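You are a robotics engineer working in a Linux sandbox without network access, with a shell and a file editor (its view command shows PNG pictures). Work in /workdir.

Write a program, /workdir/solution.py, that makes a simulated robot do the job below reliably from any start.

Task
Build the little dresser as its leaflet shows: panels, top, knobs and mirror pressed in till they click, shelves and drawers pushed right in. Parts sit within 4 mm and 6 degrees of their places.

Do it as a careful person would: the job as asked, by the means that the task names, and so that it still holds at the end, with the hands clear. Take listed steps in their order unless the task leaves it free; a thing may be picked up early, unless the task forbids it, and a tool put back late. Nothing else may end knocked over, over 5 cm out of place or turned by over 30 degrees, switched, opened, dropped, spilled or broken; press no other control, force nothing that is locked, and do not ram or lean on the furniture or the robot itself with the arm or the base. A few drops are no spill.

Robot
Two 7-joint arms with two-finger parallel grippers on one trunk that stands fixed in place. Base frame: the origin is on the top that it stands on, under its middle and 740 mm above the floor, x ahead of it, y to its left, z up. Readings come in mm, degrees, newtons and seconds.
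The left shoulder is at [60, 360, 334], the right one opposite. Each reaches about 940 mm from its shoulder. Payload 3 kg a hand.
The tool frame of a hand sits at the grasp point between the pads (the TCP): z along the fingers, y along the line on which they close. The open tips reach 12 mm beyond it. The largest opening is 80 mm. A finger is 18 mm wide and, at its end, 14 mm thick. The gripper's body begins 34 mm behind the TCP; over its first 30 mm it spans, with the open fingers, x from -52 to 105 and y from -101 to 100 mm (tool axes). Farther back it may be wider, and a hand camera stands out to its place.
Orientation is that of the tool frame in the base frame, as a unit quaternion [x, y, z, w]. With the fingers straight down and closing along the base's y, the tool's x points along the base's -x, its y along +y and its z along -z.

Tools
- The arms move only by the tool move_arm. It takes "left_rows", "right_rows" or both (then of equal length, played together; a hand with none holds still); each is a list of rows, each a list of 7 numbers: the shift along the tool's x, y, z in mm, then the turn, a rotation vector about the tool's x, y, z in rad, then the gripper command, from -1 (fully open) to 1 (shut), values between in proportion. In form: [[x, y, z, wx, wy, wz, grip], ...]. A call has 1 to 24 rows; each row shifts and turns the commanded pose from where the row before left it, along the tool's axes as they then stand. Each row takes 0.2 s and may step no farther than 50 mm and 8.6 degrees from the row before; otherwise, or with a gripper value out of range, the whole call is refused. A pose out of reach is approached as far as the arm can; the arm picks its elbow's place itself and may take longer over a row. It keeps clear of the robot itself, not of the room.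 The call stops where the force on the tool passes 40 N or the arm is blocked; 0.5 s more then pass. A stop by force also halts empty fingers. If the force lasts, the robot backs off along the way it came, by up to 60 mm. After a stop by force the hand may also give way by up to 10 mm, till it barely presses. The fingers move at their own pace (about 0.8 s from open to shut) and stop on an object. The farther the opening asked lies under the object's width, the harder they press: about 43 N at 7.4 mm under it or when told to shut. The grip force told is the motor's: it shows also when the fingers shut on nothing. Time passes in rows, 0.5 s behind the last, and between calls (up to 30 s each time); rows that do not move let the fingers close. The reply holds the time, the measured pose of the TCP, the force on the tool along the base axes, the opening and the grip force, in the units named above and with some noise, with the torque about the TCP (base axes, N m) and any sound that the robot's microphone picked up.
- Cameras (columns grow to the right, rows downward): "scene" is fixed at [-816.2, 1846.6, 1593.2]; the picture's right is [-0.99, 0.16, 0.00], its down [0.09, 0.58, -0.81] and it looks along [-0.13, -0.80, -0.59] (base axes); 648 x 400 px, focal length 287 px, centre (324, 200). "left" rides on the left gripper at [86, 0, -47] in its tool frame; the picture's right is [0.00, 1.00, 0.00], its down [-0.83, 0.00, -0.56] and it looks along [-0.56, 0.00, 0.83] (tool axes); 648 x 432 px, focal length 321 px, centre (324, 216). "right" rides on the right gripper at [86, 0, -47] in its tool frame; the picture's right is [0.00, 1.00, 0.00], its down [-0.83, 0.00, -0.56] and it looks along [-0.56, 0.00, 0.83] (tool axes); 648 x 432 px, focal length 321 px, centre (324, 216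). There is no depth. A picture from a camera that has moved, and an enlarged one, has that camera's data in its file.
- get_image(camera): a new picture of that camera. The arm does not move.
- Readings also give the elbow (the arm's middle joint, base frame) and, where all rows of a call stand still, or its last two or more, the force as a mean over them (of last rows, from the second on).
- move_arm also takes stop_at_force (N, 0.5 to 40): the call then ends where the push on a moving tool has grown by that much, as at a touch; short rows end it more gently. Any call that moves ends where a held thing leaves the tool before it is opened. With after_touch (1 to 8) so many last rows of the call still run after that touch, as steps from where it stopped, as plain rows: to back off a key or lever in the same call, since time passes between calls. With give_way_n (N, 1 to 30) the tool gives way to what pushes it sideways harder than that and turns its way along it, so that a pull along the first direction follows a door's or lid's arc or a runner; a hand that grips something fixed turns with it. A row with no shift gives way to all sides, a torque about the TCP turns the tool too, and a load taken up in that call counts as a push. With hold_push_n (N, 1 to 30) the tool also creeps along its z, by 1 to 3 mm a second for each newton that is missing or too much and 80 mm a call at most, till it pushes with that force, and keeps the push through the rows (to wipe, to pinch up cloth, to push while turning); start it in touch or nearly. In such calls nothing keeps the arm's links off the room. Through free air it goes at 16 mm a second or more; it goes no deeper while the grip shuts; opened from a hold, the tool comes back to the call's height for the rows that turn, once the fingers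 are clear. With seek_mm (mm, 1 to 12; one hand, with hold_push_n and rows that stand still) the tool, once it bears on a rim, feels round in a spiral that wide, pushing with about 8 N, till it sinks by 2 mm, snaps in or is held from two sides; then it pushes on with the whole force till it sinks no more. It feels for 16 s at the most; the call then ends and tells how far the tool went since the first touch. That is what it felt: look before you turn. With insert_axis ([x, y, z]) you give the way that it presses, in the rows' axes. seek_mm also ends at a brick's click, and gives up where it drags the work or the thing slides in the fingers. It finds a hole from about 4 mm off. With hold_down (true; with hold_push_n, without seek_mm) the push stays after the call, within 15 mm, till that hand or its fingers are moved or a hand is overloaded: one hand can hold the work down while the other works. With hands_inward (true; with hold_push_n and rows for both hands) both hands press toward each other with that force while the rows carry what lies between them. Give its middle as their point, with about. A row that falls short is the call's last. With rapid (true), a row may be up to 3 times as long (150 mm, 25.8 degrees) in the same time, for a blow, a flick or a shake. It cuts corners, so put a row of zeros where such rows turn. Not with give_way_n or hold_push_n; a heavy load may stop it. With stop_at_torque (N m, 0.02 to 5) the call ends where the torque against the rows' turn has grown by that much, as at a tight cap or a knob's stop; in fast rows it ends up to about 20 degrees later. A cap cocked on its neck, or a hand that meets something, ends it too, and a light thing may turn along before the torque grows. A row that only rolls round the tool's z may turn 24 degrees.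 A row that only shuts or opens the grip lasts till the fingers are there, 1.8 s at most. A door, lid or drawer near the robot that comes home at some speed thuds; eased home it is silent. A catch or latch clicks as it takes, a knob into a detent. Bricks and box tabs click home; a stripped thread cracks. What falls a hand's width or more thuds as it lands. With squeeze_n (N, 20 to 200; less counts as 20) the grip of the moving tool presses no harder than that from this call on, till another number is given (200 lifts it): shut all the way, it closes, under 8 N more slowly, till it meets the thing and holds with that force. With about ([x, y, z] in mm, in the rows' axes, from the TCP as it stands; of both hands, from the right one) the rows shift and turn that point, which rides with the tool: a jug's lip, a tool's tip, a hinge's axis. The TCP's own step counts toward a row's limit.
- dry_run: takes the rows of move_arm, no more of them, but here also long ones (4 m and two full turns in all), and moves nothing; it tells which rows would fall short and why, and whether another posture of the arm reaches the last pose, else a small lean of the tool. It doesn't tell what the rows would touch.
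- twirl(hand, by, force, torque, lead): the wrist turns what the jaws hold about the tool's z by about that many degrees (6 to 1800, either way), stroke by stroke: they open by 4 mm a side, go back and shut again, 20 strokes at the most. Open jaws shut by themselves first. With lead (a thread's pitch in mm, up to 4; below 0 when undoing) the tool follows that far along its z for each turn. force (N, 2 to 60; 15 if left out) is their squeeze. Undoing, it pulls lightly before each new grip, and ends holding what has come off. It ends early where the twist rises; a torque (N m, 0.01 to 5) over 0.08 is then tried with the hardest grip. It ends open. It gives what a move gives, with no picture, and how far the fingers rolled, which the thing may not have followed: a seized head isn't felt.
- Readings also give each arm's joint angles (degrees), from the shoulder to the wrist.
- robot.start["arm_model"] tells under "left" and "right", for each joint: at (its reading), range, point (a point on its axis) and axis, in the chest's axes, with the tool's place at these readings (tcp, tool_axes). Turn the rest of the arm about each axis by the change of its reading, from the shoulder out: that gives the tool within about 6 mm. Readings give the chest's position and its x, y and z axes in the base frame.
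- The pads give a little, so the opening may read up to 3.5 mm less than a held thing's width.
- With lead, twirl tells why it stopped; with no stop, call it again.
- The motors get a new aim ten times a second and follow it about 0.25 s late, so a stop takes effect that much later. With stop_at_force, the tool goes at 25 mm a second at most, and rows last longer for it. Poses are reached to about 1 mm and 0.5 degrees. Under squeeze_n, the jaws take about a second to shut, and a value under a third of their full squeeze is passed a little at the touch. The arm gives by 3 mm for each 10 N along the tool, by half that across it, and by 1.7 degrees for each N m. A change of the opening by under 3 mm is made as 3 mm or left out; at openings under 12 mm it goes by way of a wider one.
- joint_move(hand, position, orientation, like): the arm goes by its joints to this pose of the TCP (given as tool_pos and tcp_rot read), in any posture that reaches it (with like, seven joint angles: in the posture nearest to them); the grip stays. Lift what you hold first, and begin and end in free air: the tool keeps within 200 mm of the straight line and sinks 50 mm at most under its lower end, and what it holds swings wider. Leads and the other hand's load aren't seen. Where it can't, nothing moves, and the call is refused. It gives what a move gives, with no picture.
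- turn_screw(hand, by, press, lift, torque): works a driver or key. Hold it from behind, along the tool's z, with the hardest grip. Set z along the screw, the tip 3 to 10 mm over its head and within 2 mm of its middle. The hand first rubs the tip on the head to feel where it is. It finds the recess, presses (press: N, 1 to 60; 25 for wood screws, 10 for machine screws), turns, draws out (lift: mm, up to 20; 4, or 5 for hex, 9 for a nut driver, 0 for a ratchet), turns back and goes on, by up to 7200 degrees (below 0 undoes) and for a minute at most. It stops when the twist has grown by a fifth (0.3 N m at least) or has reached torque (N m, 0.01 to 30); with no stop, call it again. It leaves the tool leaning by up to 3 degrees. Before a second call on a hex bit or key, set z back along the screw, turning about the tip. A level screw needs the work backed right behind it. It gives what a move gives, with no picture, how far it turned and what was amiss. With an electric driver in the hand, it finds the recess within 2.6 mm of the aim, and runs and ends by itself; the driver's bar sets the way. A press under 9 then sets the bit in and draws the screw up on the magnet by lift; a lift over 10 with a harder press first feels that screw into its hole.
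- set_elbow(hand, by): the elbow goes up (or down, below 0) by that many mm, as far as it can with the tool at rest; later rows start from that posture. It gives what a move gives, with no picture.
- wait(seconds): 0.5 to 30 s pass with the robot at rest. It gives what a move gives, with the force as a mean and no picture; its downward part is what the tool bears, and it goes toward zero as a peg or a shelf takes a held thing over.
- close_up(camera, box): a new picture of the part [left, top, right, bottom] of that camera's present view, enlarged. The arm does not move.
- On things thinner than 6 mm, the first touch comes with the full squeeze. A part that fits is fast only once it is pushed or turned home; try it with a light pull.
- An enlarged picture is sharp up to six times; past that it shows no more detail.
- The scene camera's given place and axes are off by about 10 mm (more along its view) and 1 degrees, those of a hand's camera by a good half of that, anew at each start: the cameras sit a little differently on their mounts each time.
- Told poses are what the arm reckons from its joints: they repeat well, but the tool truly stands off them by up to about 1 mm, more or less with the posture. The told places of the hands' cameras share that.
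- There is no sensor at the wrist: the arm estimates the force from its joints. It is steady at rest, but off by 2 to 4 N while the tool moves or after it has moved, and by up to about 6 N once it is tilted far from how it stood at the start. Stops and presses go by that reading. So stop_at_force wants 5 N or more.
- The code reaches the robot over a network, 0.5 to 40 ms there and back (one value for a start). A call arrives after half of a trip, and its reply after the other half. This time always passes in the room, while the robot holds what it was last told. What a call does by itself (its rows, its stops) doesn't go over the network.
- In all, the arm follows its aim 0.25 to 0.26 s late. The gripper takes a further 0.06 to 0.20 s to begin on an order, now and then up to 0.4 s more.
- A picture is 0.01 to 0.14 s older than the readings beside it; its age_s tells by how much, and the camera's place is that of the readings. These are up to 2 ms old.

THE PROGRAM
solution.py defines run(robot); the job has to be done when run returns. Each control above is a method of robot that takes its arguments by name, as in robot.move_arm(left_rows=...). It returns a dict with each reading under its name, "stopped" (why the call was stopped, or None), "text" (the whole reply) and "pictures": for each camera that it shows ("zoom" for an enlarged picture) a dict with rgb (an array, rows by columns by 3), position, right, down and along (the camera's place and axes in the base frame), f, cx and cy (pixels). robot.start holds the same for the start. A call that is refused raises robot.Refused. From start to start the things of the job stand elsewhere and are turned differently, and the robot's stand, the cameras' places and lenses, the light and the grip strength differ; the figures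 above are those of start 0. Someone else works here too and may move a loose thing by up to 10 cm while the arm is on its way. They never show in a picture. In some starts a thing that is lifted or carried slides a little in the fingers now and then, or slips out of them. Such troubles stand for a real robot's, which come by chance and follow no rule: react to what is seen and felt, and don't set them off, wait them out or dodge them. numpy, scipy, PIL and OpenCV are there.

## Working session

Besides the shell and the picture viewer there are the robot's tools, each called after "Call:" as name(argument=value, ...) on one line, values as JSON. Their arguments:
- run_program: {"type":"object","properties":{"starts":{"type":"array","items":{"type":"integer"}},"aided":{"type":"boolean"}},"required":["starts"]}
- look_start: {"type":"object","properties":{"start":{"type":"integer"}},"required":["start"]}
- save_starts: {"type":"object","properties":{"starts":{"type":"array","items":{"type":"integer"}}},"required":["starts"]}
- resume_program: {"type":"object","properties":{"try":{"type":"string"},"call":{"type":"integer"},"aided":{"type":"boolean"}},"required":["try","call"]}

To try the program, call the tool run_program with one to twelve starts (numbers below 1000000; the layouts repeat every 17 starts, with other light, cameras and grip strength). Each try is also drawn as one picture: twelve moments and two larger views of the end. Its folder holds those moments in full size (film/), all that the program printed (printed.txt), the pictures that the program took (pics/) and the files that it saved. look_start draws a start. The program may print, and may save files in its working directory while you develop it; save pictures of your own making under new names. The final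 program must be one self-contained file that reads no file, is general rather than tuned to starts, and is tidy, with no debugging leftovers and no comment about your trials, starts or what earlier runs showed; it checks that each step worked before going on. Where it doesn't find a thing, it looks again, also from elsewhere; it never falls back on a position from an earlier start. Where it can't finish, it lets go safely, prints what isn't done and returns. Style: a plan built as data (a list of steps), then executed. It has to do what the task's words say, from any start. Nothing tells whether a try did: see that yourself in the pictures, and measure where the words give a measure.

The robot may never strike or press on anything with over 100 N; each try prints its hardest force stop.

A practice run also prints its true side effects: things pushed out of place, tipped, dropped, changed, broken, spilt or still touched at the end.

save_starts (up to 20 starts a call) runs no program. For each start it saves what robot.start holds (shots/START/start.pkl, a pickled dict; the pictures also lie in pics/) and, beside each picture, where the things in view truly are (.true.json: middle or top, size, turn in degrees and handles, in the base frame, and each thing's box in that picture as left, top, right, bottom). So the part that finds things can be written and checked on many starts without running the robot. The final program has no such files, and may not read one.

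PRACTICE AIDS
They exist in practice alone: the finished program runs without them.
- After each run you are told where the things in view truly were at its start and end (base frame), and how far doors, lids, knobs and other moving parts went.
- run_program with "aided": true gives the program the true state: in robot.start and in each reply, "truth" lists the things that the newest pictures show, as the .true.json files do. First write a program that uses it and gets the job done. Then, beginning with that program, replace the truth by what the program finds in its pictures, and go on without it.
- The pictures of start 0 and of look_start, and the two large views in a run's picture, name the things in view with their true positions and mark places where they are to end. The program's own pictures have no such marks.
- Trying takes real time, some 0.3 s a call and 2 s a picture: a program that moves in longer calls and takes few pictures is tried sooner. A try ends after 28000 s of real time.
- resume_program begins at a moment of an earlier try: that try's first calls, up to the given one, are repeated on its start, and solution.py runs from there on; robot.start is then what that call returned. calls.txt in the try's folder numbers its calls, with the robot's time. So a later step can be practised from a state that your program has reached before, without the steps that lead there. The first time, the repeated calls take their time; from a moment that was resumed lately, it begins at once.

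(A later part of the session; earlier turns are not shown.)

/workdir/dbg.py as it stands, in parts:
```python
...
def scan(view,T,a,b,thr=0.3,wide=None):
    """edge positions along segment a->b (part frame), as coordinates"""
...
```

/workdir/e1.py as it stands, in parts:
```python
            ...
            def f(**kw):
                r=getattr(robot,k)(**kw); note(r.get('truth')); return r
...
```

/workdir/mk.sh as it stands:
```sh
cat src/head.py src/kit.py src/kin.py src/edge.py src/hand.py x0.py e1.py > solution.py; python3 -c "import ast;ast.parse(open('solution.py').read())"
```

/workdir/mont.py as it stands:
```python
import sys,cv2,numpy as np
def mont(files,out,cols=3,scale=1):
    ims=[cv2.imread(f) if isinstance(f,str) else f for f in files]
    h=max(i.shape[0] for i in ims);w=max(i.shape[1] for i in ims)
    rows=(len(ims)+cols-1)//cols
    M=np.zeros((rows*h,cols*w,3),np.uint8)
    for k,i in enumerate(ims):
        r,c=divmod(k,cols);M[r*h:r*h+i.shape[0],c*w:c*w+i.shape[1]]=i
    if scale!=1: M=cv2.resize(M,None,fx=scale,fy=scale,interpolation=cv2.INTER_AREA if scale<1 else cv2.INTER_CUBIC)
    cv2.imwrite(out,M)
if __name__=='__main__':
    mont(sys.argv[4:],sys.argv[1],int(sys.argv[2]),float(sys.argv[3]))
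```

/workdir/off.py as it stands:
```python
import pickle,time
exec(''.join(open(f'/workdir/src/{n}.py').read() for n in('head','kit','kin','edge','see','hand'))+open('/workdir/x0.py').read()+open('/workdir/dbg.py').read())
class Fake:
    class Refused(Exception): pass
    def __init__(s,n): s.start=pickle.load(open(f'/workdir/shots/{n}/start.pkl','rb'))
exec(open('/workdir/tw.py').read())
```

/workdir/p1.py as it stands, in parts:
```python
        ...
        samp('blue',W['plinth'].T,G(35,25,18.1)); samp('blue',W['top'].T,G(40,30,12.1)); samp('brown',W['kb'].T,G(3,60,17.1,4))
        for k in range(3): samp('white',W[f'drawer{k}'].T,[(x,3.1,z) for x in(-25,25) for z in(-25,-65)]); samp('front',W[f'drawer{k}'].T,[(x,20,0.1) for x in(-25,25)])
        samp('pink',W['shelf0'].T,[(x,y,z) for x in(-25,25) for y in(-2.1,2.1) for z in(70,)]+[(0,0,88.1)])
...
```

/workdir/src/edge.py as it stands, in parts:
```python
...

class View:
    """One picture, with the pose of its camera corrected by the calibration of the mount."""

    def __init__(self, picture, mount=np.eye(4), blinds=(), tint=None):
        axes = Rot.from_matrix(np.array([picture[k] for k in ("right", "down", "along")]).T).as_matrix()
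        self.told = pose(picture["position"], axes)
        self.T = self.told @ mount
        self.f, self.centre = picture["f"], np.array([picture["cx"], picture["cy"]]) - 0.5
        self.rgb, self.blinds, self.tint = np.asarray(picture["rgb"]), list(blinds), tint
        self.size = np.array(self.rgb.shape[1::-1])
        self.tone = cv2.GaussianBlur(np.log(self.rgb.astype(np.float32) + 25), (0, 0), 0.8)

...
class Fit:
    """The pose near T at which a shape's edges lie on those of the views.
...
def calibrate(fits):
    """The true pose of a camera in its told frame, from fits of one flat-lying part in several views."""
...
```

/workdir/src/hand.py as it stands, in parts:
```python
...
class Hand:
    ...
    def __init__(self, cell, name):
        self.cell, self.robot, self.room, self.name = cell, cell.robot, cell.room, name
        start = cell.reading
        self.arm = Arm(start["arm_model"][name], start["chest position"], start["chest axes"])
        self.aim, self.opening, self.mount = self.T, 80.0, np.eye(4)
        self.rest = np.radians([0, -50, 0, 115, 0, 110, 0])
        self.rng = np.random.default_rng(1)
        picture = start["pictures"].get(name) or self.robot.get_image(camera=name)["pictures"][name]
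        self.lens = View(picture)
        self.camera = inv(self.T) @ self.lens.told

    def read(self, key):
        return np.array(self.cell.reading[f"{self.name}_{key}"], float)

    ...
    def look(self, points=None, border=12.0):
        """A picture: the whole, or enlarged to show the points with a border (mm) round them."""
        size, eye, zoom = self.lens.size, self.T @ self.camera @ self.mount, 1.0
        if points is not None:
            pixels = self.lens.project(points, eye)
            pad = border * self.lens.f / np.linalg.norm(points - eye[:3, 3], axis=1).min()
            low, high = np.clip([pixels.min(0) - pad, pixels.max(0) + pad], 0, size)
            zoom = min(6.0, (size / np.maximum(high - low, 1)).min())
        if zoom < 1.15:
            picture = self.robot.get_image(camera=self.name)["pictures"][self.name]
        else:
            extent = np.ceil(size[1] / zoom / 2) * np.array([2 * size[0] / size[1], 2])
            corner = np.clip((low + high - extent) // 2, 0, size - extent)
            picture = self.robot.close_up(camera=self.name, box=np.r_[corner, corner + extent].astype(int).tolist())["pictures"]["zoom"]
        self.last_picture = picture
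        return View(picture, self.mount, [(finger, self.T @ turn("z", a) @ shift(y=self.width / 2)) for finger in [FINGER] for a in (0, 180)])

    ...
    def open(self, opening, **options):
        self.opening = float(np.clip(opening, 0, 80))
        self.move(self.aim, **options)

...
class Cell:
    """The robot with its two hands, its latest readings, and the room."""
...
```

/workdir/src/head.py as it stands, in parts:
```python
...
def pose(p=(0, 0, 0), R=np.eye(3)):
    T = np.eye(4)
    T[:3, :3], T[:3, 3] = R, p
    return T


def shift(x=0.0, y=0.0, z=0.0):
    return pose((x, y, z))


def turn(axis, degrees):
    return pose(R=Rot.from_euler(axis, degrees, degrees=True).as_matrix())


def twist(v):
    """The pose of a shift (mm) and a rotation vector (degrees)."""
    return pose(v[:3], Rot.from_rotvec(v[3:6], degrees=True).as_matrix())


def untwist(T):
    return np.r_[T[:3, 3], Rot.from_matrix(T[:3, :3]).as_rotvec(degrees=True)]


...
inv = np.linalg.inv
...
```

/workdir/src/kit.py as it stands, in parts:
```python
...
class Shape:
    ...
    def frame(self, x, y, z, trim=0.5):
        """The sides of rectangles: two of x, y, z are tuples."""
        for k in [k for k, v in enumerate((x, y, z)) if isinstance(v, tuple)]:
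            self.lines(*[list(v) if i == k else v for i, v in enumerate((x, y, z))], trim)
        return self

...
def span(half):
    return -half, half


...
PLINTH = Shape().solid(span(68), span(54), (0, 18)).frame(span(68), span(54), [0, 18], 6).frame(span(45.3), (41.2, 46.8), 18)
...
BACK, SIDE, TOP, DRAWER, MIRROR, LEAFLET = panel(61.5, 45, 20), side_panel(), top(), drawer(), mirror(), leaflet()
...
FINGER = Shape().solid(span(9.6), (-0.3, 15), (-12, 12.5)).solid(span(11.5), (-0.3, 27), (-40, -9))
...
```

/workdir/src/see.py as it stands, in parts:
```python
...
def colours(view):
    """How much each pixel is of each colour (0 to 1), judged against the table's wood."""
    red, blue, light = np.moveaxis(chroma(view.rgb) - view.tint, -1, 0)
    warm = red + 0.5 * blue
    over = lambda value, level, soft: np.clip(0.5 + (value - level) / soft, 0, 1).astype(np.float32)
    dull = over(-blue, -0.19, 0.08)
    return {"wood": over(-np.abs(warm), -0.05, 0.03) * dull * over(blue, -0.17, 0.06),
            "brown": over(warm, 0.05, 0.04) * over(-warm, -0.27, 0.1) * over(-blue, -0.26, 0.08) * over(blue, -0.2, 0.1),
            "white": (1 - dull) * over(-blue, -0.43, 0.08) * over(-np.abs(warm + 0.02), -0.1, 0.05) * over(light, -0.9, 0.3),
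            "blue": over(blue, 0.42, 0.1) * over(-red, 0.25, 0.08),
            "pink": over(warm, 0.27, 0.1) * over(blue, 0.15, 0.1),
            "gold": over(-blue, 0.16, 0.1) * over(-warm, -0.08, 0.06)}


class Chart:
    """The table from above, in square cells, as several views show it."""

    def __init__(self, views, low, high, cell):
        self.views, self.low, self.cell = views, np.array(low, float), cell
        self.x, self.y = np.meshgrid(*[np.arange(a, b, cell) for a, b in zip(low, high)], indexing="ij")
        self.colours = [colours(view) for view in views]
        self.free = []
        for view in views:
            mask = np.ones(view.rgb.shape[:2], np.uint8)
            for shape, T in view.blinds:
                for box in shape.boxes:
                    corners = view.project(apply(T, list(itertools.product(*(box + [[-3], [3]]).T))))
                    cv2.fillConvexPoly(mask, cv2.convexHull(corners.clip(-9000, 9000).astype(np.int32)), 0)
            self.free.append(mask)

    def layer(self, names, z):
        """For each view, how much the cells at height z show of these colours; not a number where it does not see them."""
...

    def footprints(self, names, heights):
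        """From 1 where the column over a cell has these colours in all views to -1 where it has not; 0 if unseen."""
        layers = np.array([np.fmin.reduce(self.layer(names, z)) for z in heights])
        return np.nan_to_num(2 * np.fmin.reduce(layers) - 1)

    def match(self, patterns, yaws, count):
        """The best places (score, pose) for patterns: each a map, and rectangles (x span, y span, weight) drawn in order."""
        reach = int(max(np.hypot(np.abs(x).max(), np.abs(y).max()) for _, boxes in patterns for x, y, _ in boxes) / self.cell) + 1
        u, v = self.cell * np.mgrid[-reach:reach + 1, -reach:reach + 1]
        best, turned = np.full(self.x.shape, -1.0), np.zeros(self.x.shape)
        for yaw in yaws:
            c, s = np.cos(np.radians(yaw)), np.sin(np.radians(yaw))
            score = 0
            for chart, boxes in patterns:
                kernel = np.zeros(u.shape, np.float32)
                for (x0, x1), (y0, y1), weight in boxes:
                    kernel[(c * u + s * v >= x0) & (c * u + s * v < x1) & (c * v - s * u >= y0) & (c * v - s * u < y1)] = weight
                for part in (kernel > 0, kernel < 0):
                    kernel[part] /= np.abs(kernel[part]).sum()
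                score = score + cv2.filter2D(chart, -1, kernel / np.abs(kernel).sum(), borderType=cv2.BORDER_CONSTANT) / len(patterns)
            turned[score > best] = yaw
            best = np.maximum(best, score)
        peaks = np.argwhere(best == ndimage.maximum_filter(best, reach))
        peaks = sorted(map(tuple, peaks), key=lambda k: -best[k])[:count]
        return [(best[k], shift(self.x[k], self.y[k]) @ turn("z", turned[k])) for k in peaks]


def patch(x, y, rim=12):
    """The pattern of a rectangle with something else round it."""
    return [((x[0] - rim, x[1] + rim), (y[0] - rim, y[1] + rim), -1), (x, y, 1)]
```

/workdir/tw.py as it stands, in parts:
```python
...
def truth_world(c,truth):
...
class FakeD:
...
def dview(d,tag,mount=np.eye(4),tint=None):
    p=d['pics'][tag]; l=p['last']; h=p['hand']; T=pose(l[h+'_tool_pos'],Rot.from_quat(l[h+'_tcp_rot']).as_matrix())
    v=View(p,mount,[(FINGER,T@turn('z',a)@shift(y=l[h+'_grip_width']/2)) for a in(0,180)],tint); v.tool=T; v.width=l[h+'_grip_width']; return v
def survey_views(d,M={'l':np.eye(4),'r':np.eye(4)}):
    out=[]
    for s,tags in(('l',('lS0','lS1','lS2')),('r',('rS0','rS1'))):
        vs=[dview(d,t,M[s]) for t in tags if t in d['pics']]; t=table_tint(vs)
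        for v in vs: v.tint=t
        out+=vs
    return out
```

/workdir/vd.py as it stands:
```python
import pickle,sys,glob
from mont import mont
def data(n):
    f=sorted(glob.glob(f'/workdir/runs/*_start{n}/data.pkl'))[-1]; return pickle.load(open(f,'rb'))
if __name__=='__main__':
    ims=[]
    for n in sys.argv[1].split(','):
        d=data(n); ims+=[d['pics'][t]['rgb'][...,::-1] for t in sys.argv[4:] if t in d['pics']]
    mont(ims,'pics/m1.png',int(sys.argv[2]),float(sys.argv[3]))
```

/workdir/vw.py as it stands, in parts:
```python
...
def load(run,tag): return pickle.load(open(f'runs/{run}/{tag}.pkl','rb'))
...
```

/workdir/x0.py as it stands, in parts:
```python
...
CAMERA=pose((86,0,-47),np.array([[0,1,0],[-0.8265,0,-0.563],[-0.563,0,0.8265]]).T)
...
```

View /workdir/pics/m1.png

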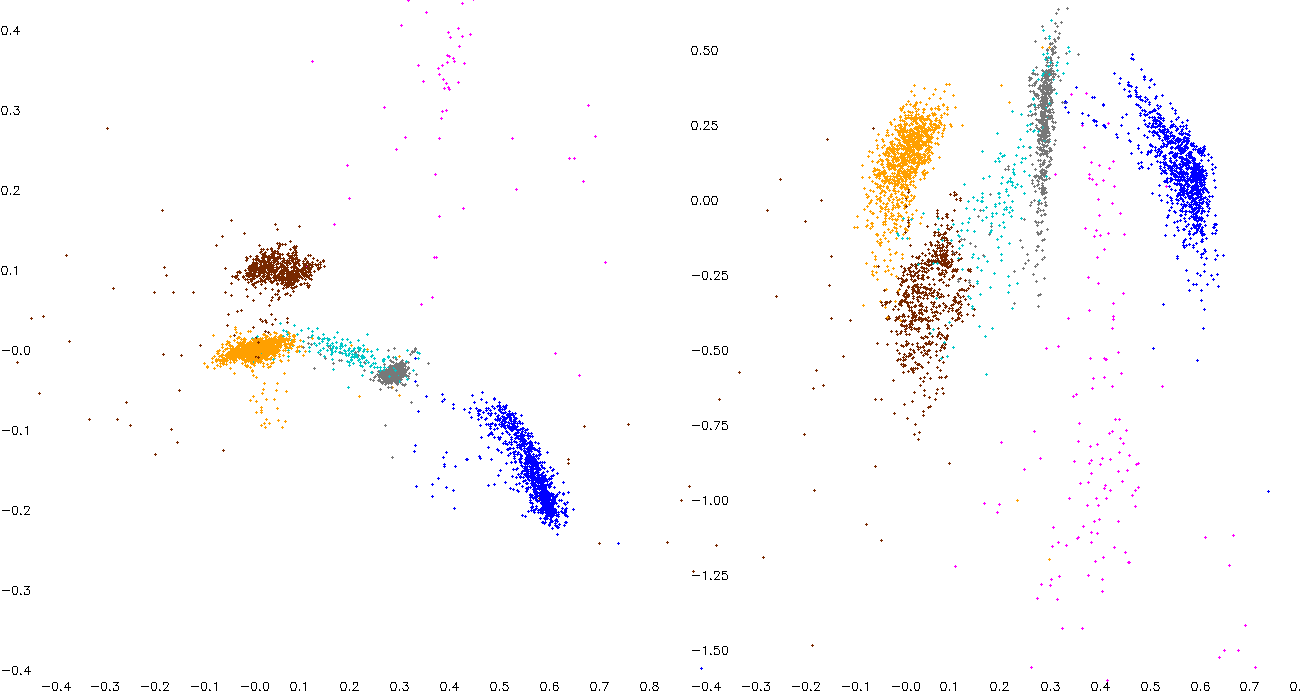

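```bash
cd /workdir && python3 - <<'E'
s=open('src/see.py').read()
a=s.index('    dull = over'); b=s.index('class Chart')
s=s[:a]+'''    pale, cold = over(blue - 0.1 * light, 0.12, 0.06), over(blue - warm, 0.42, 0.1)
    return {"wood": over(-np.abs(warm), -0.05, 0.03) * (1 - pale) * over(blue, -0.17, 0.06),
            "brown": over(warm, 0.055, 0.04) * over(-warm, -0.24, 0.1) * over(-blue, -0.24, 0.08) * over(blue, -0.2, 0.1),
            "white": pale * (1 - cold) * over(-np.abs(warm + 0.01), -0.07, 0.04) * over(light, -0.7, 0.3),
            "blue": cold,
            "pink": over(warm, 0.24, 0.1) * over(blue, 0.15, 0.1),
            "gold": over(-blue, 0.16, 0.1) * over(-warm, -0.08, 0.06)}


'''+s[b:]
a=s.index('    def footprints'); b=s.index('    def match')
s=s[:a]+'''    def vote(self, layers):
        """The mean of the views, the steep ones counting most; a half where none sees."""
        weights = np.where(np.isnan(layers), 0, self.steep)
        return ((weights * np.nan_to_num(layers)).sum(0) + 0.001) / (weights.sum(0) + 0.002)

    def footprints(self, names, heights):
        """From 1 where the column over a cell has these colours to -1 where it has not."""
        return 2 * np.min([self.vote(self.layer(names, z)) for z in heights], 0).astype(np.float32) - 1

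'''+s[b:]
s=s.replace('''        self.free = []
''','''        self.steep = np.array([(1 + ((self.x - x) ** 2 + (self.y - y) ** 2) / z ** 2) ** -6 for x, y, z in (v.T[:3, 3] for v in views)])
        self.free = []
''')
s+='''

FLAT = (4, 4, 0, 0, 0, 3)


def best_fit(shapes, T, turns, views, others=(), spread=FLAT):
    """The best fit of any of the shapes near T, in any of the turns about the upright; views is a function of the place."""
    return max((Fit(shape, T @ turn("z", a) @ rest, views, spread, others) for shape, rest in shapes for a in turns), key=lambda fit: fit.score)
'''
open('src/see.py','w').write(s)
E
cat > p3.py <<'E'
exec(open('off.py').read())
import sys
def err(T,U,sym=360):
    d=(T-U)[:2,3]; a=np.degrees(np.arctan2(T[1,0],T[0,0])-np.arctan2(U[1,0],U[0,0])); return f'{np.hypot(*d):.0f}/{(a+sym/2)%sym-sym/2:.0f}'
def rep(name,c,Ts,sym):
    o=[]
    for s,T in c:
        U=min(Ts,key=lambda U:np.linalg.norm((U-T)[:2,3])); o.append(f'{s:.2f}:'+(err(T,U,sym) if np.linalg.norm((U-T)[:2,3])<40 else '-'))
    return name+' '+' '.join(o)
for n in map(int,sys.argv[1:]):
    r=FakeD(n); c=Cell(r); W=truth_world(c,r.d['truth']); V=survey_views(r.d); t=time.time()
    ch=Chart(V,(0,-700),(760,1100),3.0); F=ch.footprints; o=[]
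    o.append(rep('blue',ch.match([(F('blue',(2,18)),patch(span(68),span(54)))],range(0,180,5),3),[W['plinth'].T,W['top'].T],180))
    dr=[((-73,73),(-56,56),-1),(span(51.4),span(44.4),1),(span(61),(-44.4,-39),1)]
    o.append(rep('dr',ch.match([(F('white',(10,33)),dr)],range(0,360,6),4),[W[f'drawer{k}'].T@shift(z=-44.35) for k in range(3)],180))
    o.append(rep('kb',ch.match([(F('brown',(3,17)),patch(span(20),span(72)))],range(0,180,5),2),[W['kb'].T],180))
    al=((-80,80),(-130,130),-1)
    o.append(rep('pb',ch.match([(F('brown pink blue gold',(0,19)),patch(span(66),span(118))),(F('pink',(30,85)),[al,(span(56),(-66,-16),1)]),(F('blue',(30,85,135)),[al,(span(50),(16,107),1)])],range(0,360,5),2),[W['block'].T],360))
    o.append(rep('lf',ch.match([(F('white',(0,)),[(span(235),(-122,-60),-1),(span(210),(-97,-60),1)])],range(-130,-50,3),4),[t.T for k,t in W.items() if 'leafl' in k],360))
    print(n,' | '.join(o),round(time.time()-t,1))
E
OMP_NUM_THREADS=1 python3 p3.py 0 1 2 3 4 5 6 7 8 9 10 11 12 13 14 15
```

```text
0 blue 0.89:6/2 0.88:4/-1 0.45:- | dr 0.83:8/2 0.81:4/0 0.78:6/0 0.64:- | kb 0.74:6/2 0.48:- | pb 0.53:3/-1 0.39:- | lf 0.79:11/-1 0.63:7/-1 0.47:- 0.43:9/-1 2.9
1 blue 0.83:5/-2 0.73:3/-2 0.45:- | dr 0.81:6/-1 0.77:4/-1 0.74:5/3 0.64:- | kb 0.66:6/-1 0.49:- | pb 0.52:5/-2 0.40:- | lf 0.76:9/-1 0.61:13/-1 0.48:- 0.45:- 2.8
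2 blue 0.88:4/1 0.85:6/-1 0.46:- | dr 0.77:11/-2 0.76:11/3 0.75:11/2 0.65:- | kb 0.77:10/3 0.39:- | pb 0.51:3/1 0.40:- | lf 0.79:9/0 0.63:7/-1 0.46:- 0.45:13/-1 2.7
3 blue 0.85:2/-2 0.84:1/-2 0.46:- | dr 0.83:7/2 0.76:4/1 0.70:4/-88 0.64:- | kb 0.71:5/0 0.38:- | pb 0.54:7/-1 0.39:- | lf 0.66:2/4 0.62:6/-1 0.44:- 0.44:5/-1 2.7
4 blue 0.93:6/-1 0.91:7/-1 0.39:- | dr 0.78:8/1 0.78:8/0 0.70:14/-85 0.52:- | kb 0.76:10/0 0.57:- | pb 0.50:6/-2 0.38:- | lf 0.82:7/-1 0.78:9/0 0.47:- 0.41:- 2.8
5 blue 0.87:9/-1 0.76:4/3 0.54:- | dr 0.78:7/-4 0.74:6/2 0.74:8/-1 0.60:- | kb 0.72:9/0 0.63:- | pb 0.45:5/1 0.40:- | lf 0.76:5/-3 0.65:12/-1 0.57:- 0.51:- 2.8
6 blue 0.83:13/0 0.82:13/-1 0.57:- | dr 0.77:1/0 0.72:1/-3 0.72:8/-90 0.60:- | kb 0.62:2/1 0.57:- | pb 0.41:12/1 0.38:- | lf 0.68:17/-1 0.63:2/-1 0.55:- 0.53:- 2.8
7 blue 0.88:14/1 0.86:13/1 0.46:- | dr 0.79:9/1 0.78:12/1 0.77:13/-2 0.65:- | kb 0.69:8/2 0.42:- | pb 0.59:10/3 0.39:- | lf 0.80:10/0 0.62:20/-1 0.46:10/-1 0.46:- 2.9
8 blue 0.88:3/1 0.86:4/2 0.46:- | dr 0.82:11/1 0.80:9/1 0.77:12/-3 0.64:- | kb 0.83:11/0 0.40:- | pb 0.54:3/0 0.39:- | lf 0.75:7/-2 0.62:12/-1 0.47:- 0.45:16/-1 3.0
9 blue 0.85:6/2 0.81:6/-1 0.45:- | dr 0.81:14/-1 0.77:14/2 0.71:11/-2 0.65:- | kb 0.80:13/3 0.40:- | pb 0.55:7/-1 0.40:- | lf 0.76:15/0 0.59:4/-1 0.48:- 0.42:- 3.0
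10 blue 0.90:6/-1 0.85:9/-2 0.46:- | dr 0.83:8/3 0.82:7/1 0.77:7/-1 0.65:- | kb 0.77:6/1 0.47:- | pb 0.51:7/1 0.40:- | lf 0.76:8/-2 0.61:22/-1 0.47:- 0.44:8/-1 2.9
11 blue 0.89:9/2 0.84:8/2 0.45:- | dr 0.80:9/-2 0.78:14/2 0.72:10/1 0.65:- | kb 0.84:15/0 0.39:- | pb 0.55:7/0 0.40:- | lf 0.77:18/-1 0.61:9/-1 0.45:- 0.40:- 2.8
12 blue 0.86:10/1 0.71:3/-1 0.45:- | dr 0.80:11/-3 0.79:9/0 0.77:11/-3 0.63:- | kb 0.77:8/-3 0.44:- | pb 0.41:15/0 0.39:- | lf 0.73:13/-2 0.57:20/-1 0.47:- 0.45:4/-1 2.9
13 blue 0.84:5/1 0.83:4/0 0.45:- | dr 0.80:9/-1 0.71:9/3 0.68:9/1 0.65:- | kb 0.76:11/-2 0.41:- | pb 0.54:2/-1 0.40:- | lf 0.76:8/2 0.65:10/-1 0.45:- 0.42:5/-1 2.9
14 blue 0.89:4/0 0.88:4/1 0.45:- | dr 0.82:1/0 0.76:1/-2 0.73:3/1 0.66:- | kb 0.79:3/1 0.41:- | pb 0.56:4/0 0.40:- | lf 0.79:4/1 0.63:11/-1 0.44:- 0.43:1/-1 2.9
15 blue 0.91:9/-1 0.90:10/-1 0.45:- | dr 0.87:13/-1 0.83:13/2 0.82:13/-3 0.63:- | kb 0.83:13/-1 0.41:- | pb 0.50:10/-1 0.39:- | lf 0.76:9/1 0.61:14/-1 0.48:- 0.45:15/-1 2.6
```

```bash
cd /workdir && cat > p4.py <<'E'
exec(open('p3.py').read().split('for n in map')[0])
for n in map(int,sys.argv[1:]):
    r=FakeD(n); c=Cell(r); W=truth_world(c,r.d['truth']); V=survey_views(r.d); t=time.time()
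    ch=Chart(V,(0,-1000),(800,1400),4.0); F=ch.footprints; o=[]
    Ls=[t.T for k,t in W.items() if 'leafl' in k]; s=W['kb'].T[1,3]; Ls.append(shift(458,750+round((s+230)/100)*100)@turn('z',-90))
    m=ch.match([(-F('wood',(0,)),[(span(230),(-115,0),-1),(span(210),(-97,90),1)]),(F('white',(0,)),[(span(210),(-112,-97),-1),(span(210),(-97,-75),1)])],range(-110,-69,2),5)
    print(n,rep('lf',m,Ls,360),[T[:2,3].round().tolist() for s,T in m][2:4],round(time.time()-t,1))
E
OMP_NUM_THREADS=1 python3 p4.py 0 1 2 3 4 5 6 7 9 12 15
```

```text
0 lf 0.84:8/0 0.80:6/0 0.75:6/0 0.39:- 0.33:- [[456.0, 744.0], [336.0, -808.0]] 0.4
1 lf 0.82:8/0 0.81:1/0 0.71:3/0 0.39:- 0.36:- [[456.0, 748.0], [348.0, -804.0]] 0.5
2 lf 0.87:9/-1 0.79:11/0 0.72:3/0 0.38:- 0.34:- [[456.0, 748.0], [332.0, -800.0]] 0.4
3 lf 0.81:4/0 0.74:5/3 0.70:8/-2 0.38:- 0.34:- [[452.0, 744.0], [348.0, -800.0]] 0.4
4 lf 0.85:11/0 0.80:12/0 0.72:6/0 0.35:- 0.34:- [[452.0, 1148.0], [164.0, -864.0]] 0.4
5 lf 0.84:6/-2 0.80:15/0 0.71:12/0 0.45:- 0.40:- [[452.0, 840.0], [300.0, 16.0]] 0.4
6 lf 0.81:3/0 0.74:14/0 0.66:15/0 0.39:- 0.36:- [[472.0, 844.0], [336.0, -712.0]] 0.4
7 lf 0.87:9/-1 0.78:11/0 0.71:6/0 0.38:- 0.33:- [[460.0, 756.0], [340.0, -792.0]] 0.4
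9 lf 0.83:11/0 0.80:9/0 0.71:6/0 0.39:- 0.39:- [[456.0, 744.0], [344.0, -808.0]] 0.4
12 lf 0.83:10/-1 0.77:9/0 0.66:2/0 0.39:- 0.35:- [[460.0, 752.0], [352.0, -796.0]] 0.4
15 lf 0.83:9/-1 0.81:14/0 0.72:10/0 0.39:- 0.35:- [[448.0, 752.0], [328.0, -800.0]] 0.4
```

```bash
cd /workdir && python3 vd.py 4,9 2 1 lF0 lF1
```

```text
(no output)
```

View /workdir/pics/m1.png

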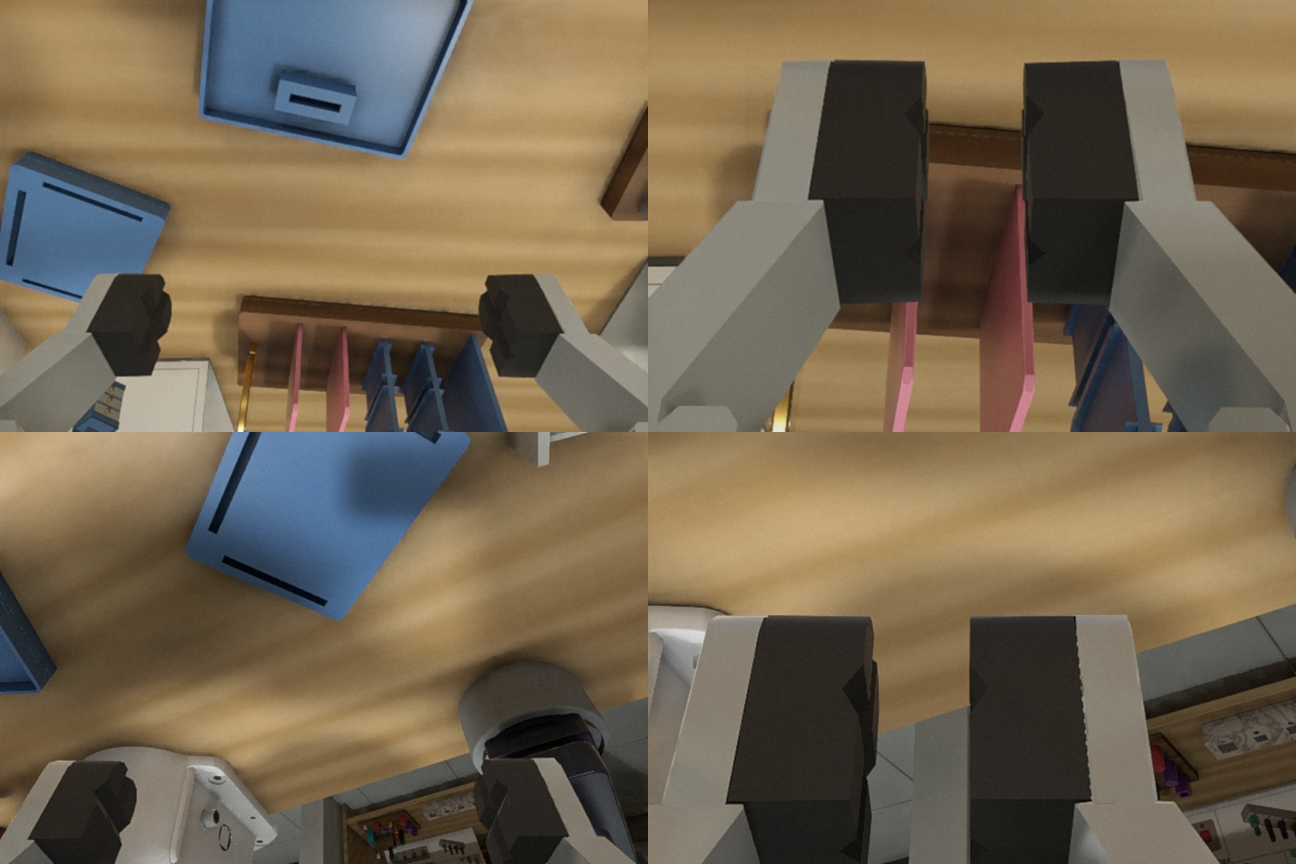

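```bash
cd /workdir && cat > p5.py <<'E'
exec(open('off.py').read())
import sys
OUT={}
for n in map(int,sys.argv[1:]):
    r=FakeD(n); d=r.d; c=Cell(r); W=truth_world(c,d['truth']); t0=time.time()
    for s,name in(('l','left'),('r','right')):
        if name+'_target' not in d: continue
        th=min((t for t in W.values() if t.shape in(PLINTH,TOP,DRAWER)),key=lambda t:np.linalg.norm(t.T[:2,3]-d[name+'_target']['centre'][:2]))
        M=np.eye(4); T=th.T
        for spread in((8,8,8,1,1,2),(1.5,1.5,1.5,.4,.4,.4),(.6,.6,.6,.2,.2,.2)):
            V=[dview(d,f'{s}C{k}',M) for k in range(5)]
            fits=[Fit(th.shape,T,[v],spread) for v in V]
            if th.shape is DRAWER: break
            M,x=calibrate(fits); st0=fits[0].T; T=shift(*st0[:2,3])@turn('z',np.degrees(np.arctan2(st0[1,0],st0[0,0])))@twist(x[6:12])
        OUT[n,s]=(M,[f.matches for f in fits] and None)
        print(n,s,th.name[:3],'M',x[:6].round(2),'err',untwist(inv(th.T)@T)[[0,1,2,5]].round(2),'sc',np.round([f.score for f in fits],2),'perview',np.abs(x[12:].reshape(-1,6)).max(0).round(2))
pickle.dump(OUT,open(f'cal{sys.argv[1]}.pkl','wb'))
E
export OMP_NUM_THREADS=1; (python3 p5.py 0 1 2 3 4 5 6 7 >o1.txt & python3 p5.py 8 9 10 11 12 13 14 15 > o2.txt; wait); cat o1.txt o2.txt
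```

```text
0 l pli M [ 1.46  1.27 -0.97 -0.17  0.02  0.31] err [ 0.02  0.19 -0.   -0.08] sc [0.92 0.93 0.89 0.84 0.88] perview [0.05 0.09 0.11 0.02 0.02 0.03]
0 r pli M [ 4.1   6.01 -1.29  0.03  0.25  0.29] err [ 0.85 -1.33 -0.01 -0.01] sc [0.83 0.91 0.96 0.89 0.85] perview [0.09 0.06 0.21 0.01 0.01 0.04]
1 l pli M [-0.65  1.31  3.17 -0.17 -0.06 -0.08] err [-0.19  0.36  0.   -0.03] sc [0.94 0.94 0.87 0.93 0.91] perview [0.1  0.11 0.14 0.01 0.02 0.01]
1 r pli M [  2.61  -6.61 -13.34  -0.4    0.18   0.07] err [ 1.18  0.17 -0.01 -0.1 ] sc [0.86 0.87 0.92 0.84 0.89] perview [0.08 0.16 0.14 0.02 0.02 0.03]
2 l pli M [ 0.17  4.43 -8.03  0.17 -0.21 -0.33] err [-0.25  0.06 -0.01  0.07] sc [0.93 0.91 0.89 0.84 0.82] perview [0.07 0.09 0.16 0.02 0.03 0.01]
2 r pli M [-7.37  8.59  5.25  0.03 -0.03  0.33] err [ 0.32 -1.   -0.   -0.21] sc [0.92 0.8  0.87 0.86 0.84] perview [0.14 0.15 0.14 0.02 0.03 0.02]
3 l dra M [-7.37  8.59  5.25  0.03 -0.03  0.33] err [ 0. -0.  0.  0.] sc [0.84 0.75 0.84 0.73 0.75] perview [0.14 0.15 0.14 0.02 0.03 0.02]
3 r pli M [ 6.85  2.11 -4.25  0.61 -0.45 -0.23] err [ 0.72  1.67 -0.01  0.23] sc [0.97 0.91 0.96 0.92 0.9 ] perview [0.09 0.17 0.08 0.01 0.02 0.02]
4 l top M [ 0.91  4.31 -7.26  0.05 -0.61  0.25] err [-0.06  0.22 -0.01 -0.12] sc [0.85 0.85 0.82 0.9  0.86] perview [0.09 0.12 0.16 0.02 0.02 0.01]
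4 r dra M [ 0.91  4.31 -7.26  0.05 -0.61  0.25] err [ 0.  0.  0. -0.] sc [0.77 0.83 0.82 0.85 0.84] perview [0.09 0.12 0.16 0.02 0.02 0.01]
5 l pli M [ 2.32  1.76  2.62 -0.5  -0.16 -0.13] err [0.47 0.06 0.   0.4 ] sc [0.94 0.93 0.87 0.92 0.95] perview [0.09 0.15 0.19 0.02 0.01 0.02]
5 r pli M [-5.51 -2.27 -3.42  0.1  -0.42 -0.2 ] err [ 0.61 -1.36 -0.    0.35] sc [0.92 0.9  0.93 0.87 0.84] perview [0.17 0.07 0.09 0.01 0.03 0.03]
6 l dra M [-5.51 -2.27 -3.42  0.1  -0.42 -0.2 ] err [-0. -0.  0. -0.] sc [0.86 0.89 0.9  0.85 0.76] perview [0.17 0.07 0.09 0.01 0.03 0.03]
6 r pli M [ 0.5  -1.   -1.36 -0.12  0.21 -0.53] err [-0.6   1.02  0.   -0.38] sc [0.87 0.92 0.92 0.93 0.94] perview [0.18 0.07 0.19 0.02 0.02 0.03]
7 l dra M [ 0.5  -1.   -1.36 -0.12  0.21 -0.53] err [ 0. -0.  0. -0.] sc [0.82 0.82 0.85 0.7  0.8 ] perview [0.18 0.07 0.19 0.02 0.02 0.03]
7 r pli M [-7.62 -3.31  8.53 -0.22 -0.3   0.02] err [-0.78  0.06  0.01  0.37] sc [0.96 0.96 0.96 0.91 0.91] perview [0.09 0.07 0.19 0.01 0.02 0.02]
8 l pli M [ 4.41  1.77  0.65  0.07 -0.59  0.23] err [ 0.42 -0.28 -0.    0.32] sc [0.86 0.89 0.86 0.85 0.86] perview [0.09 0.08 0.22 0.01 0.03 0.02]
8 r pli M [-6.36  5.57 -4.94 -0.55  0.18 -0.23] err [ 1.67  0.07 -0.01  0.47] sc [0.9  0.95 0.93 0.86 0.91] perview [0.23 0.14 0.37 0.03 0.05 0.02]
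9 l pli M [ 5.13 -5.5   2.99 -0.34  0.15  0.22] err [-1.01  0.16  0.01  0.37] sc [0.89 0.87 0.93 0.88 0.88] perview [0.07 0.11 0.22 0.02 0.01 0.03]
9 r pli M [ 7.   -1.22 -2.9  -0.44  0.39  0.52] err [ 1.11 -0.74 -0.    0.08] sc [0.79 0.78 0.83 0.71 0.78] perview [0.06 0.06 0.04 0.01 0.02 0.02]
10 l pli M [ 0.5   4.88 12.28 -0.25 -0.36  0.01] err [ 0.27 -0.78  0.01 -0.44] sc [0.89 0.96 0.85 0.9  0.92] perview [0.11 0.24 0.08 0.03 0.03 0.04]
10 r pli M [ 1.11  4.24  0.14 -0.22 -0.13  0.28] err [ 0.44  1.56 -0.   -0.11] sc [0.9  0.77 0.87 0.83 0.83] perview [0.07 0.18 0.06 0.03 0.02 0.01]
11 l pli M [ 0.42  3.33 -0.8  -0.29  0.52  0.2 ] err [ 0.21  0.05 -0.   -0.06] sc [0.93 0.92 0.93 0.89 0.92] perview [0.08 0.07 0.13 0.01 0.01 0.03]
11 r dra M [ 0.42  3.33 -0.8  -0.29  0.52  0.2 ] err [ 0.  0. -0. -0.] sc [0.8  0.83 0.79 0.69 0.78] perview [0.08 0.07 0.13 0.01 0.01 0.03]
12 l pli M [ 5.14 -3.67 21.03  0.32 -0.27  0.68] err [-0.22 -0.86  0.03  0.1 ] sc [0.94 0.89 0.95 0.95 0.93] perview [0.15 0.1  0.38 0.03 0.02 0.04]
12 r pli M [ 0.28 -1.02 -8.62  0.87 -0.04 -0.16] err [ 1.28 -1.16 -0.01 -0.46] sc [0.9  0.95 0.88 0.92 0.92] perview [0.07 0.11 0.1  0.02 0.04 0.03]
13 l pli M [-0.16  0.73 -6.45 -0.42  0.05 -0.67] err [-0.96 -1.16 -0.01 -0.04] sc [0.85 0.83 0.88 0.82 0.82] perview [0.11 0.19 0.38 0.03 0.02 0.02]
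13 r top M [5.38 0.67 6.59 0.26 0.58 0.07] err [0.22 1.45 0.01 0.41] sc [0.81 0.89 0.88 0.87 0.82] perview [0.1  0.09 0.27 0.02 0.04 0.03]
14 l pli M [ 0.7   6.44 -1.53  0.43 -0.35 -0.08] err [-0.29  0.9  -0.01 -0.  ] sc [0.86 0.93 0.9  0.91 0.91] perview [0.18 0.16 0.31 0.02 0.02 0.01]
14 r pli M [-0.1  -5.02 12.04 -0.24  0.    0.09] err [0.9  2.46 0.02 0.08] sc [0.95 0.94 0.95 0.93 0.86] perview [0.12 0.13 0.14 0.02 0.03 0.03]
15 l pli M [ 2.23  9.35 -2.97  0.05 -0.66 -0.34] err [ 0.39  0.42 -0.01 -0.27] sc [0.96 0.92 0.9  0.93 0.95] perview [0.16 0.23 0.13 0.03 0.02 0.02]
15 r pli M [ 0.26  8.31 -0.4   0.02 -0.52 -0.37] err [-0.26 -1.11 -0.01 -0.24] sc [0.95 0.93 0.93 0.9  0.92] perview [0.09 0.08 0.14 0.01 0.02 0.01]
```

```bash
cd /workdir && cat > p6.py <<'E'
exec(open('off.py').read())
C={**pickle.load(open('cal0.pkl','rb')),**pickle.load(open('cal8.pkl','rb'))}
bad={(3,'l'),(4,'r'),(6,'l'),(7,'l'),(11,'r')}; C={k:v[0] for k,v in C.items() if k not in bad}; pickle.dump(C,open('cal.pkl','wb'))
for (n,s),M in list(C.items())[::2]:
    d=FakeD(n).d; v=dview(d,s+'F1',M); w=v.width/2
    f=lambda r:[x for x,g in sorted(r,key=lambda x:-x[1])[:3]]
    print(n,s,'cam',(inv(v.tool)@v.told)[:3,3].round(0),(inv(v.tool)@v.T)[:3,3].round(0),round(np.degrees(np.arcsin(-(inv(v.tool)@v.T)[0,2])),1),'w',w,'tip',f(scan(v,v.tool,(9,w+6,16),(9,w+6,8),1))[:1],'rear',f(scan(v,v.tool,(9,w+6,-6),(9,w+6,-14),.3))[:1],
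      'L',sorted(np.round(np.array(f(scan(v,v.tool,(9,w-3,0),(9,w+19,0),1)))-w,2).tolist()),'R',sorted(np.round(-np.array(f(scan(v,v.tool,(9,-w+3,0),(9,-w-19,0),1)))-w,2).tolist()))
E
python3 p6.py
```

```text
0 l cam [ 86.  -0. -47.] [ 85.   1. -48.] 34.3 w 4.95 tip [9.56] rear [-12.69] L [-0.59, -0.19, 9.28] R [-1.15, -0.29, 9.33]
1 l cam [ 86.  -0. -47.] [ 83.  -1. -45.] 34.4 w 5.05 tip [14.94] rear [-11.23] L [-1.25, -0.44, 9.03] R [-0.74, -0.04, 9.48]
2 l cam [ 86.  -0. -47.] [ 87.   0. -56.] 34.0 w 5.1 tip [9.31] rear [-7.31] L [-0.69, 0.06, 9.43] R [-0.9, -0.29, 9.38]
3 r cam [ 86.  -2. -48.] [ 87.   5. -52.] 33.6 w 4.5 tip [10.36] rear [-8.11] L [-1.7, 7.77, 12.59] R [0.26, 11.18, 18.95]
5 l cam [ 85.   0. -47.] [ 82.   2. -46.] 34.7 w 4.95 tip [9.16] rear [-13.04] L [-0.59, -0.34, 9.08] R [-1.35, -0.09, 9.43]
6 r cam [ 85.  -1. -48.] [ 86.  -0. -49.] 34.3 w 5.05 tip [14.04] rear [-11.94] L [-1.1, 8.88, 13.69] R [-0.54, -0.39, 9.58]
8 l cam [ 86.   0. -47.] [ 84.   4. -48.] 34.2 w 4.7 tip [8.86] rear [-13.95] L [-0.24, 9.03, 13.99] R [-1.5, 9.38, 18.95]
9 l cam [ 86.   0. -47.] [ 89.   5. -42.] 34.6 w 4.55 tip [9.26] rear [-10.48] L [0.11, 9.48, 14.59] R [9.33, 16.79, 16.95]
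10 l cam [ 86.  -0. -47.] [ 75.   0. -40.] 34.4 w 5.15 tip [9.21] rear [-13.55] L [-0.9, 9.43, 18.25] R [-1.25, 9.33, 18.6]
11 l cam [ 86.   0. -47.] [ 83.   1. -49.] 34.5 w 5.15 tip [9.26] rear [-13.65] L [-0.54, 9.53, 14.44] R [-1.3, -1.05, 9.13]
12 r cam [ 86.   2. -48.] [ 92.   2. -54.] 33.4 w 5.0 tip [9.41] rear [-9.67] L [0.81, 11.08, 15.89] R [-2.4, 7.77, 12.74]
13 r cam [ 85.   1. -48.] [ 80.   7. -43.] 34.1 w 5.2 tip [8.55] rear [-13.8] L [1.26, 10.48, 15.19] R [-2.95, 7.62, 13.44]
14 r cam [ 85.   1. -48.] [ 82.   1. -35.] 34.5 w 5.05 tip [9.26] rear [-6.05] L [-0.04, 10.18, 17.4] R [-2.05, 8.03, 17.25]
15 r cam [ 87.   1. -47.] [ 80.   2. -52.] 34.2 w 5.2 tip [12.93] rear [-6.45] L [0.56, 10.68, 10.83] R [-2.25, 8.03, 16.19]
```

```bash
cd /workdir && cat > p7.py <<'E'
exec(open('off.py').read())
for n in (3,12):
    d=FakeD(n).d
    for s in 'lr':
        print(n,s,[ (t,untwist(inv(CAMERA)@inv(dview(d,s+t).tool)@dview(d,s+t).told).round(1).tolist()) for t in('S0','C0','C1','F1','C2','C4')])
E
python3 p7.py; python3 -c "
from vd import data
d=data(3); p=d['pics']['rC1']; print({k:v for k,v in p.items() if k not in('rgb','last')}); print(p['last']['text'])"
```

```text
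3 l [('S0', [0.0, 0.2, 5.1, 0.0, -0.0, 0.1]), ('C0', [0.0, 0.1, 4.8, 0.1, 0.0, 0.0]), ('C1', [0.1, 0.2, 4.9, 0.1, 0.0, 0.1]), ('F1', [0.2, 0.3, 4.9, 0.0, 0.1, 0.1]), ('C2', [-0.1, 0.6, 5.0, 0.1, -0.0, -0.0]), ('C4', [0.5, 0.0, 4.6, 0.1, -0.1, 0.1])]
3 r [('S0', [-1.1, 1.3, -0.6, 0.0, 0.0, 0.0]), ('C0', [0.0, 1.8, 0.6, 0.0, -0.0, 0.1]), ('C1', [-1.7, 0.1, -0.5, 0.1, 0.0, 0.0]), ('F1', [-1.8, 0.1, -0.5, 0.1, 0.0, -0.0]), ('C2', [0.8, -0.4, -1.3, 0.1, -0.0, 0.0]), ('C4', [-1.5, 1.0, -0.2, 0.0, -0.0, 0.1])]
12 l [('S0', [0.7, 0.4, 0.2, 0.1, 0.0, -0.0]), ('C0', [-0.0, 0.5, 0.0, 0.0, 0.0, 0.0]), ('C1', [-0.2, 0.3, 0.3, 0.1, -0.1, -0.0]), ('F1', [-0.2, 0.3, 0.3, 0.0, -0.1, -0.0]), ('C2', [-0.4, 0.1, 0.2, 0.2, 0.1, -0.0]), ('C4', [0.2, 0.5, 0.2, 0.0, -0.1, -0.0])]
12 r [('S0', [0.5, -1.4, -0.8, -0.0, 0.0, 0.0]), ('C0', [-0.6, -0.8, -1.5, 0.1, 0.1, -0.0]), ('C1', [1.7, 0.3, -0.8, -0.0, -0.0, 0.0]), ('F1', [1.7, 0.3, -0.8, -0.0, -0.0, 0.0]), ('C2', [-0.0, 2.1, 0.4, 0.1, -0.1, -0.0]), ('C4', [0.5, -0.7, -1.4, 0.0, 0.1, 0.0])]
{'position': array([191.5,  13.5, 237.9]), 'right': array([-0.8653,  0.5012,  0.0025]), 'down': array([0.4169, 0.717 , 0.5587]), 'along': array([ 0.2783,  0.4845, -0.8293]), 'f': 525.1, 'cx': 340.4, 'cy': 353.5, 'age_s': 0.035, 'hand': 'right'}
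clock: 44.8
left_tool_pos: [116.0, 678.9, 538.0]
left_tcp_rot: [-0.321, 0.947, -0.001, 0.0]
left_ft_force: [0.8, -1.2, -1.5]
left_moment: [0.18, 0.15, 0.0]
left_grip_width: 80.0
left_grip_force: 0.0
left_joint angles: [-80.4, -39.9, 0.2, 124.9, 0.2, 95.1, -42.9]
left_elbow: [37.0, 223.0, 629.0]
right_tool_pos: [233.1, 88.8, 190.1]
right_tcp_rot: [-0.499, 0.866, 0.0, -0.002]
right_ft_force: [-1.0, -2.0, -0.6]
right_moment: [0.27, -0.05, 0.11]
right_grip_width: 80.0
right_grip_force: 0.0
right_joint angles: [64.0, 1.6, 4.9, 140.1, 0.1, 38.5, 8.9]
right_elbow: [93.9, -274.9, 648.0]
right joints allow a turn about the tool's z of: [110.0, -210.0]
chest position: [-0.1, 0.1, 334.0]
chest axes: [[1.0, 0.0, 0.0], [0.0, 1.0, 0.0], [0.0, 0.0, 1.0]]
head pan, tilt: [0.0, 61.8]
```

```bash
cd /workdir
python3 - <<'E'
s=open('src/edge.py').read()
a=s.index('class View'); b=s.index('        self.f, self.centre')
s=s[:a]+'''def told_pose(picture):
    return pose(picture["position"], Rot.from_matrix(np.array([picture[k] for k in ("right", "down", "along")]).T).as_matrix())


class View:
    """One picture. told is its camera's pose by the arm's readings, and mount the true pose in that frame."""

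    def __init__(self, picture, told, mount=np.eye(4), blinds=(), tint=None):
        self.told, self.T = told, told @ mount
'''+s[b:]
open('src/edge.py','w').write(s)
s=open('tw.py').read()
s=s.replace("v=View(p,mount,","told=told_pose(p); cam=inv(pose(d['start'][h+'_tool_pos'],Rot.from_quat(d['start'][h+'_tcp_rot']).as_matrix()))@told_pose(d['start']['pictures'][h]); told[:3,3]=T[:3,3]-told[:3,:3]@inv(cam)[:3,3]\n    v=View(p,told,mount,")
open('tw.py','w').write(s)
s=open('src/hand.py').read()
s=s.replace("""        self.lens = View(picture)
        self.camera = inv(self.T) @ self.lens.told""","""        self.lens = View(picture, told_pose(picture))
        self.camera, self.tint = inv(self.T) @ self.lens.told, None""")
s=s.replace("""        self.last_picture = picture
        return View(picture, self.mount, [(finger, self.T @ turn("z", a) @ shift(y=self.width / 2)) for finger in [FINGER] for a in (0, 180)])""",
"""        told = told_pose(picture)
        told[:3, 3] = self.T[:3, 3] - told[:3, :3] @ inv(self.camera)[:3, 3]
        fingers = [(FINGER, self.T @ turn("z", a) @ shift(y=self.width / 2)) for a in (0, 180)]
        return View(picture, told, self.mount, fingers, self.tint)""")
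open('src/hand.py','w').write(s)
E
sed -i 's/for s,name in((.l.,.left.),(.r.,.right.)):/for s,name in(("l","left"),("r","right")):/; s/,.sc.,np.round.*$/,np.abs(x[12:].reshape(-1,6)).max(0).round(2)[:3])/' p5.py
export OMP_NUM_THREADS=1; (python3 p5.py 0 1 2 3 4 5 6 7 >o1.txt & python3 p5.py 8 9 10 11 12 13 14 15 > o2.txt; wait); cat o1.txt o2.txt | grep " r [pt]" | cut -d']' -f2-; python3 p6.py | cut -d'w' -f2-
```

```text
 err [-0.03 -0.09 -0.01 -0.05] [0.09 0.05 0.13]
 err [ 0.16  0.85 -0.01 -0.08] [0.16 0.16 0.14]
 err [ 0.29  0.07 -0.   -0.18] [0.1  0.08 0.1 ]
 err [-0.36  0.43 -0.01  0.25] [0.11 0.05 0.09]
 err [ 0.11  0.03 -0.    0.39] [0.08 0.07 0.06]
 err [ 0.1  -0.02 -0.   -0.39] [0.16 0.14 0.21]
 err [0.63 0.21 0.01 0.35] [0.05 0.14 0.11]
 err [ 0.27  0.03 -0.01  0.42] [0.24 0.19 0.33]
 err [ 0.   -0.26 -0.    0.21] [0.06 0.04 0.09]
 err [-0.77  0.22 -0.   -0.07] [0.07 0.12 0.05]
 err [-0.32 -0.41 -0.01 -0.43] [0.16 0.18 0.06]
 err [ 0.41 -0.27  0.01  0.31] [0.03 0.09 0.13]
 err [-0.14  1.25  0.02  0.14] [0.07 0.13 0.12]
 err [ 0.74 -0.17 -0.01 -0.27] [0.08 0.11 0.14]
 4.95 tip [9.36] rear [-13.3] L [-0.54, -0.19, 9.28] R [-1.15, -0.29, 9.33]
 5.05 tip [14.89] rear [-11.38] L [-1.15, -0.39, 9.13] R [-0.74, -0.04, 9.48]
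 5.1 tip [9.06] rear [-6.05] L [-0.69, -0.14, 9.38] R [-0.9, -0.29, 9.33]
 4.5 tip [12.08] rear [-13.95] L [-0.09, 9.33, 14.19] R [9.43, 17.2, 17.35]
 4.95 tip [9.51] rear [-13.95] L [-0.44, -0.24, 9.33] R [-1.45, -1.1, 9.43]
 5.05 tip [14.24] rear [-13.6] L [-0.49, 9.58, 14.44] R [-1.05, -0.9, 9.28]
 4.7 tip [9.16] rear [-13.7] L [-0.24, 9.03, 13.99] R [-1.55, 9.38, 18.95]
 4.55 tip [9.61] rear [-10.18] L [-0.09, 9.33, 14.34] R [-1.6, 9.58, 17.1]
 5.15 tip [9.26] rear [-13.5] L [-0.95, 9.33, 18.15] R [-1.2, 9.33, 18.6]
 5.15 tip [9.31] rear [-13.19] L [-0.69, -0.14, 9.38] R [-1.1, -0.9, 9.38]
 5.0 tip [9.51] rear [-13.4] L [-0.85, 9.43, 14.24] R [-0.79, 9.38, 14.34]
 5.2 tip [9.46] rear [-13.3] L [-0.04, 9.33, 14.14] R [-1.95, 9.23, 14.94]
 5.05 tip [9.91] rear [] L [-1.05, 9.33, 16.54] R [-0.95, 9.28, 18.15]
 5.2 tip [12.68] rear [-6.65] L [-0.64, 9.58, 14.39] R [-1.0, 9.23, 17.8]
```

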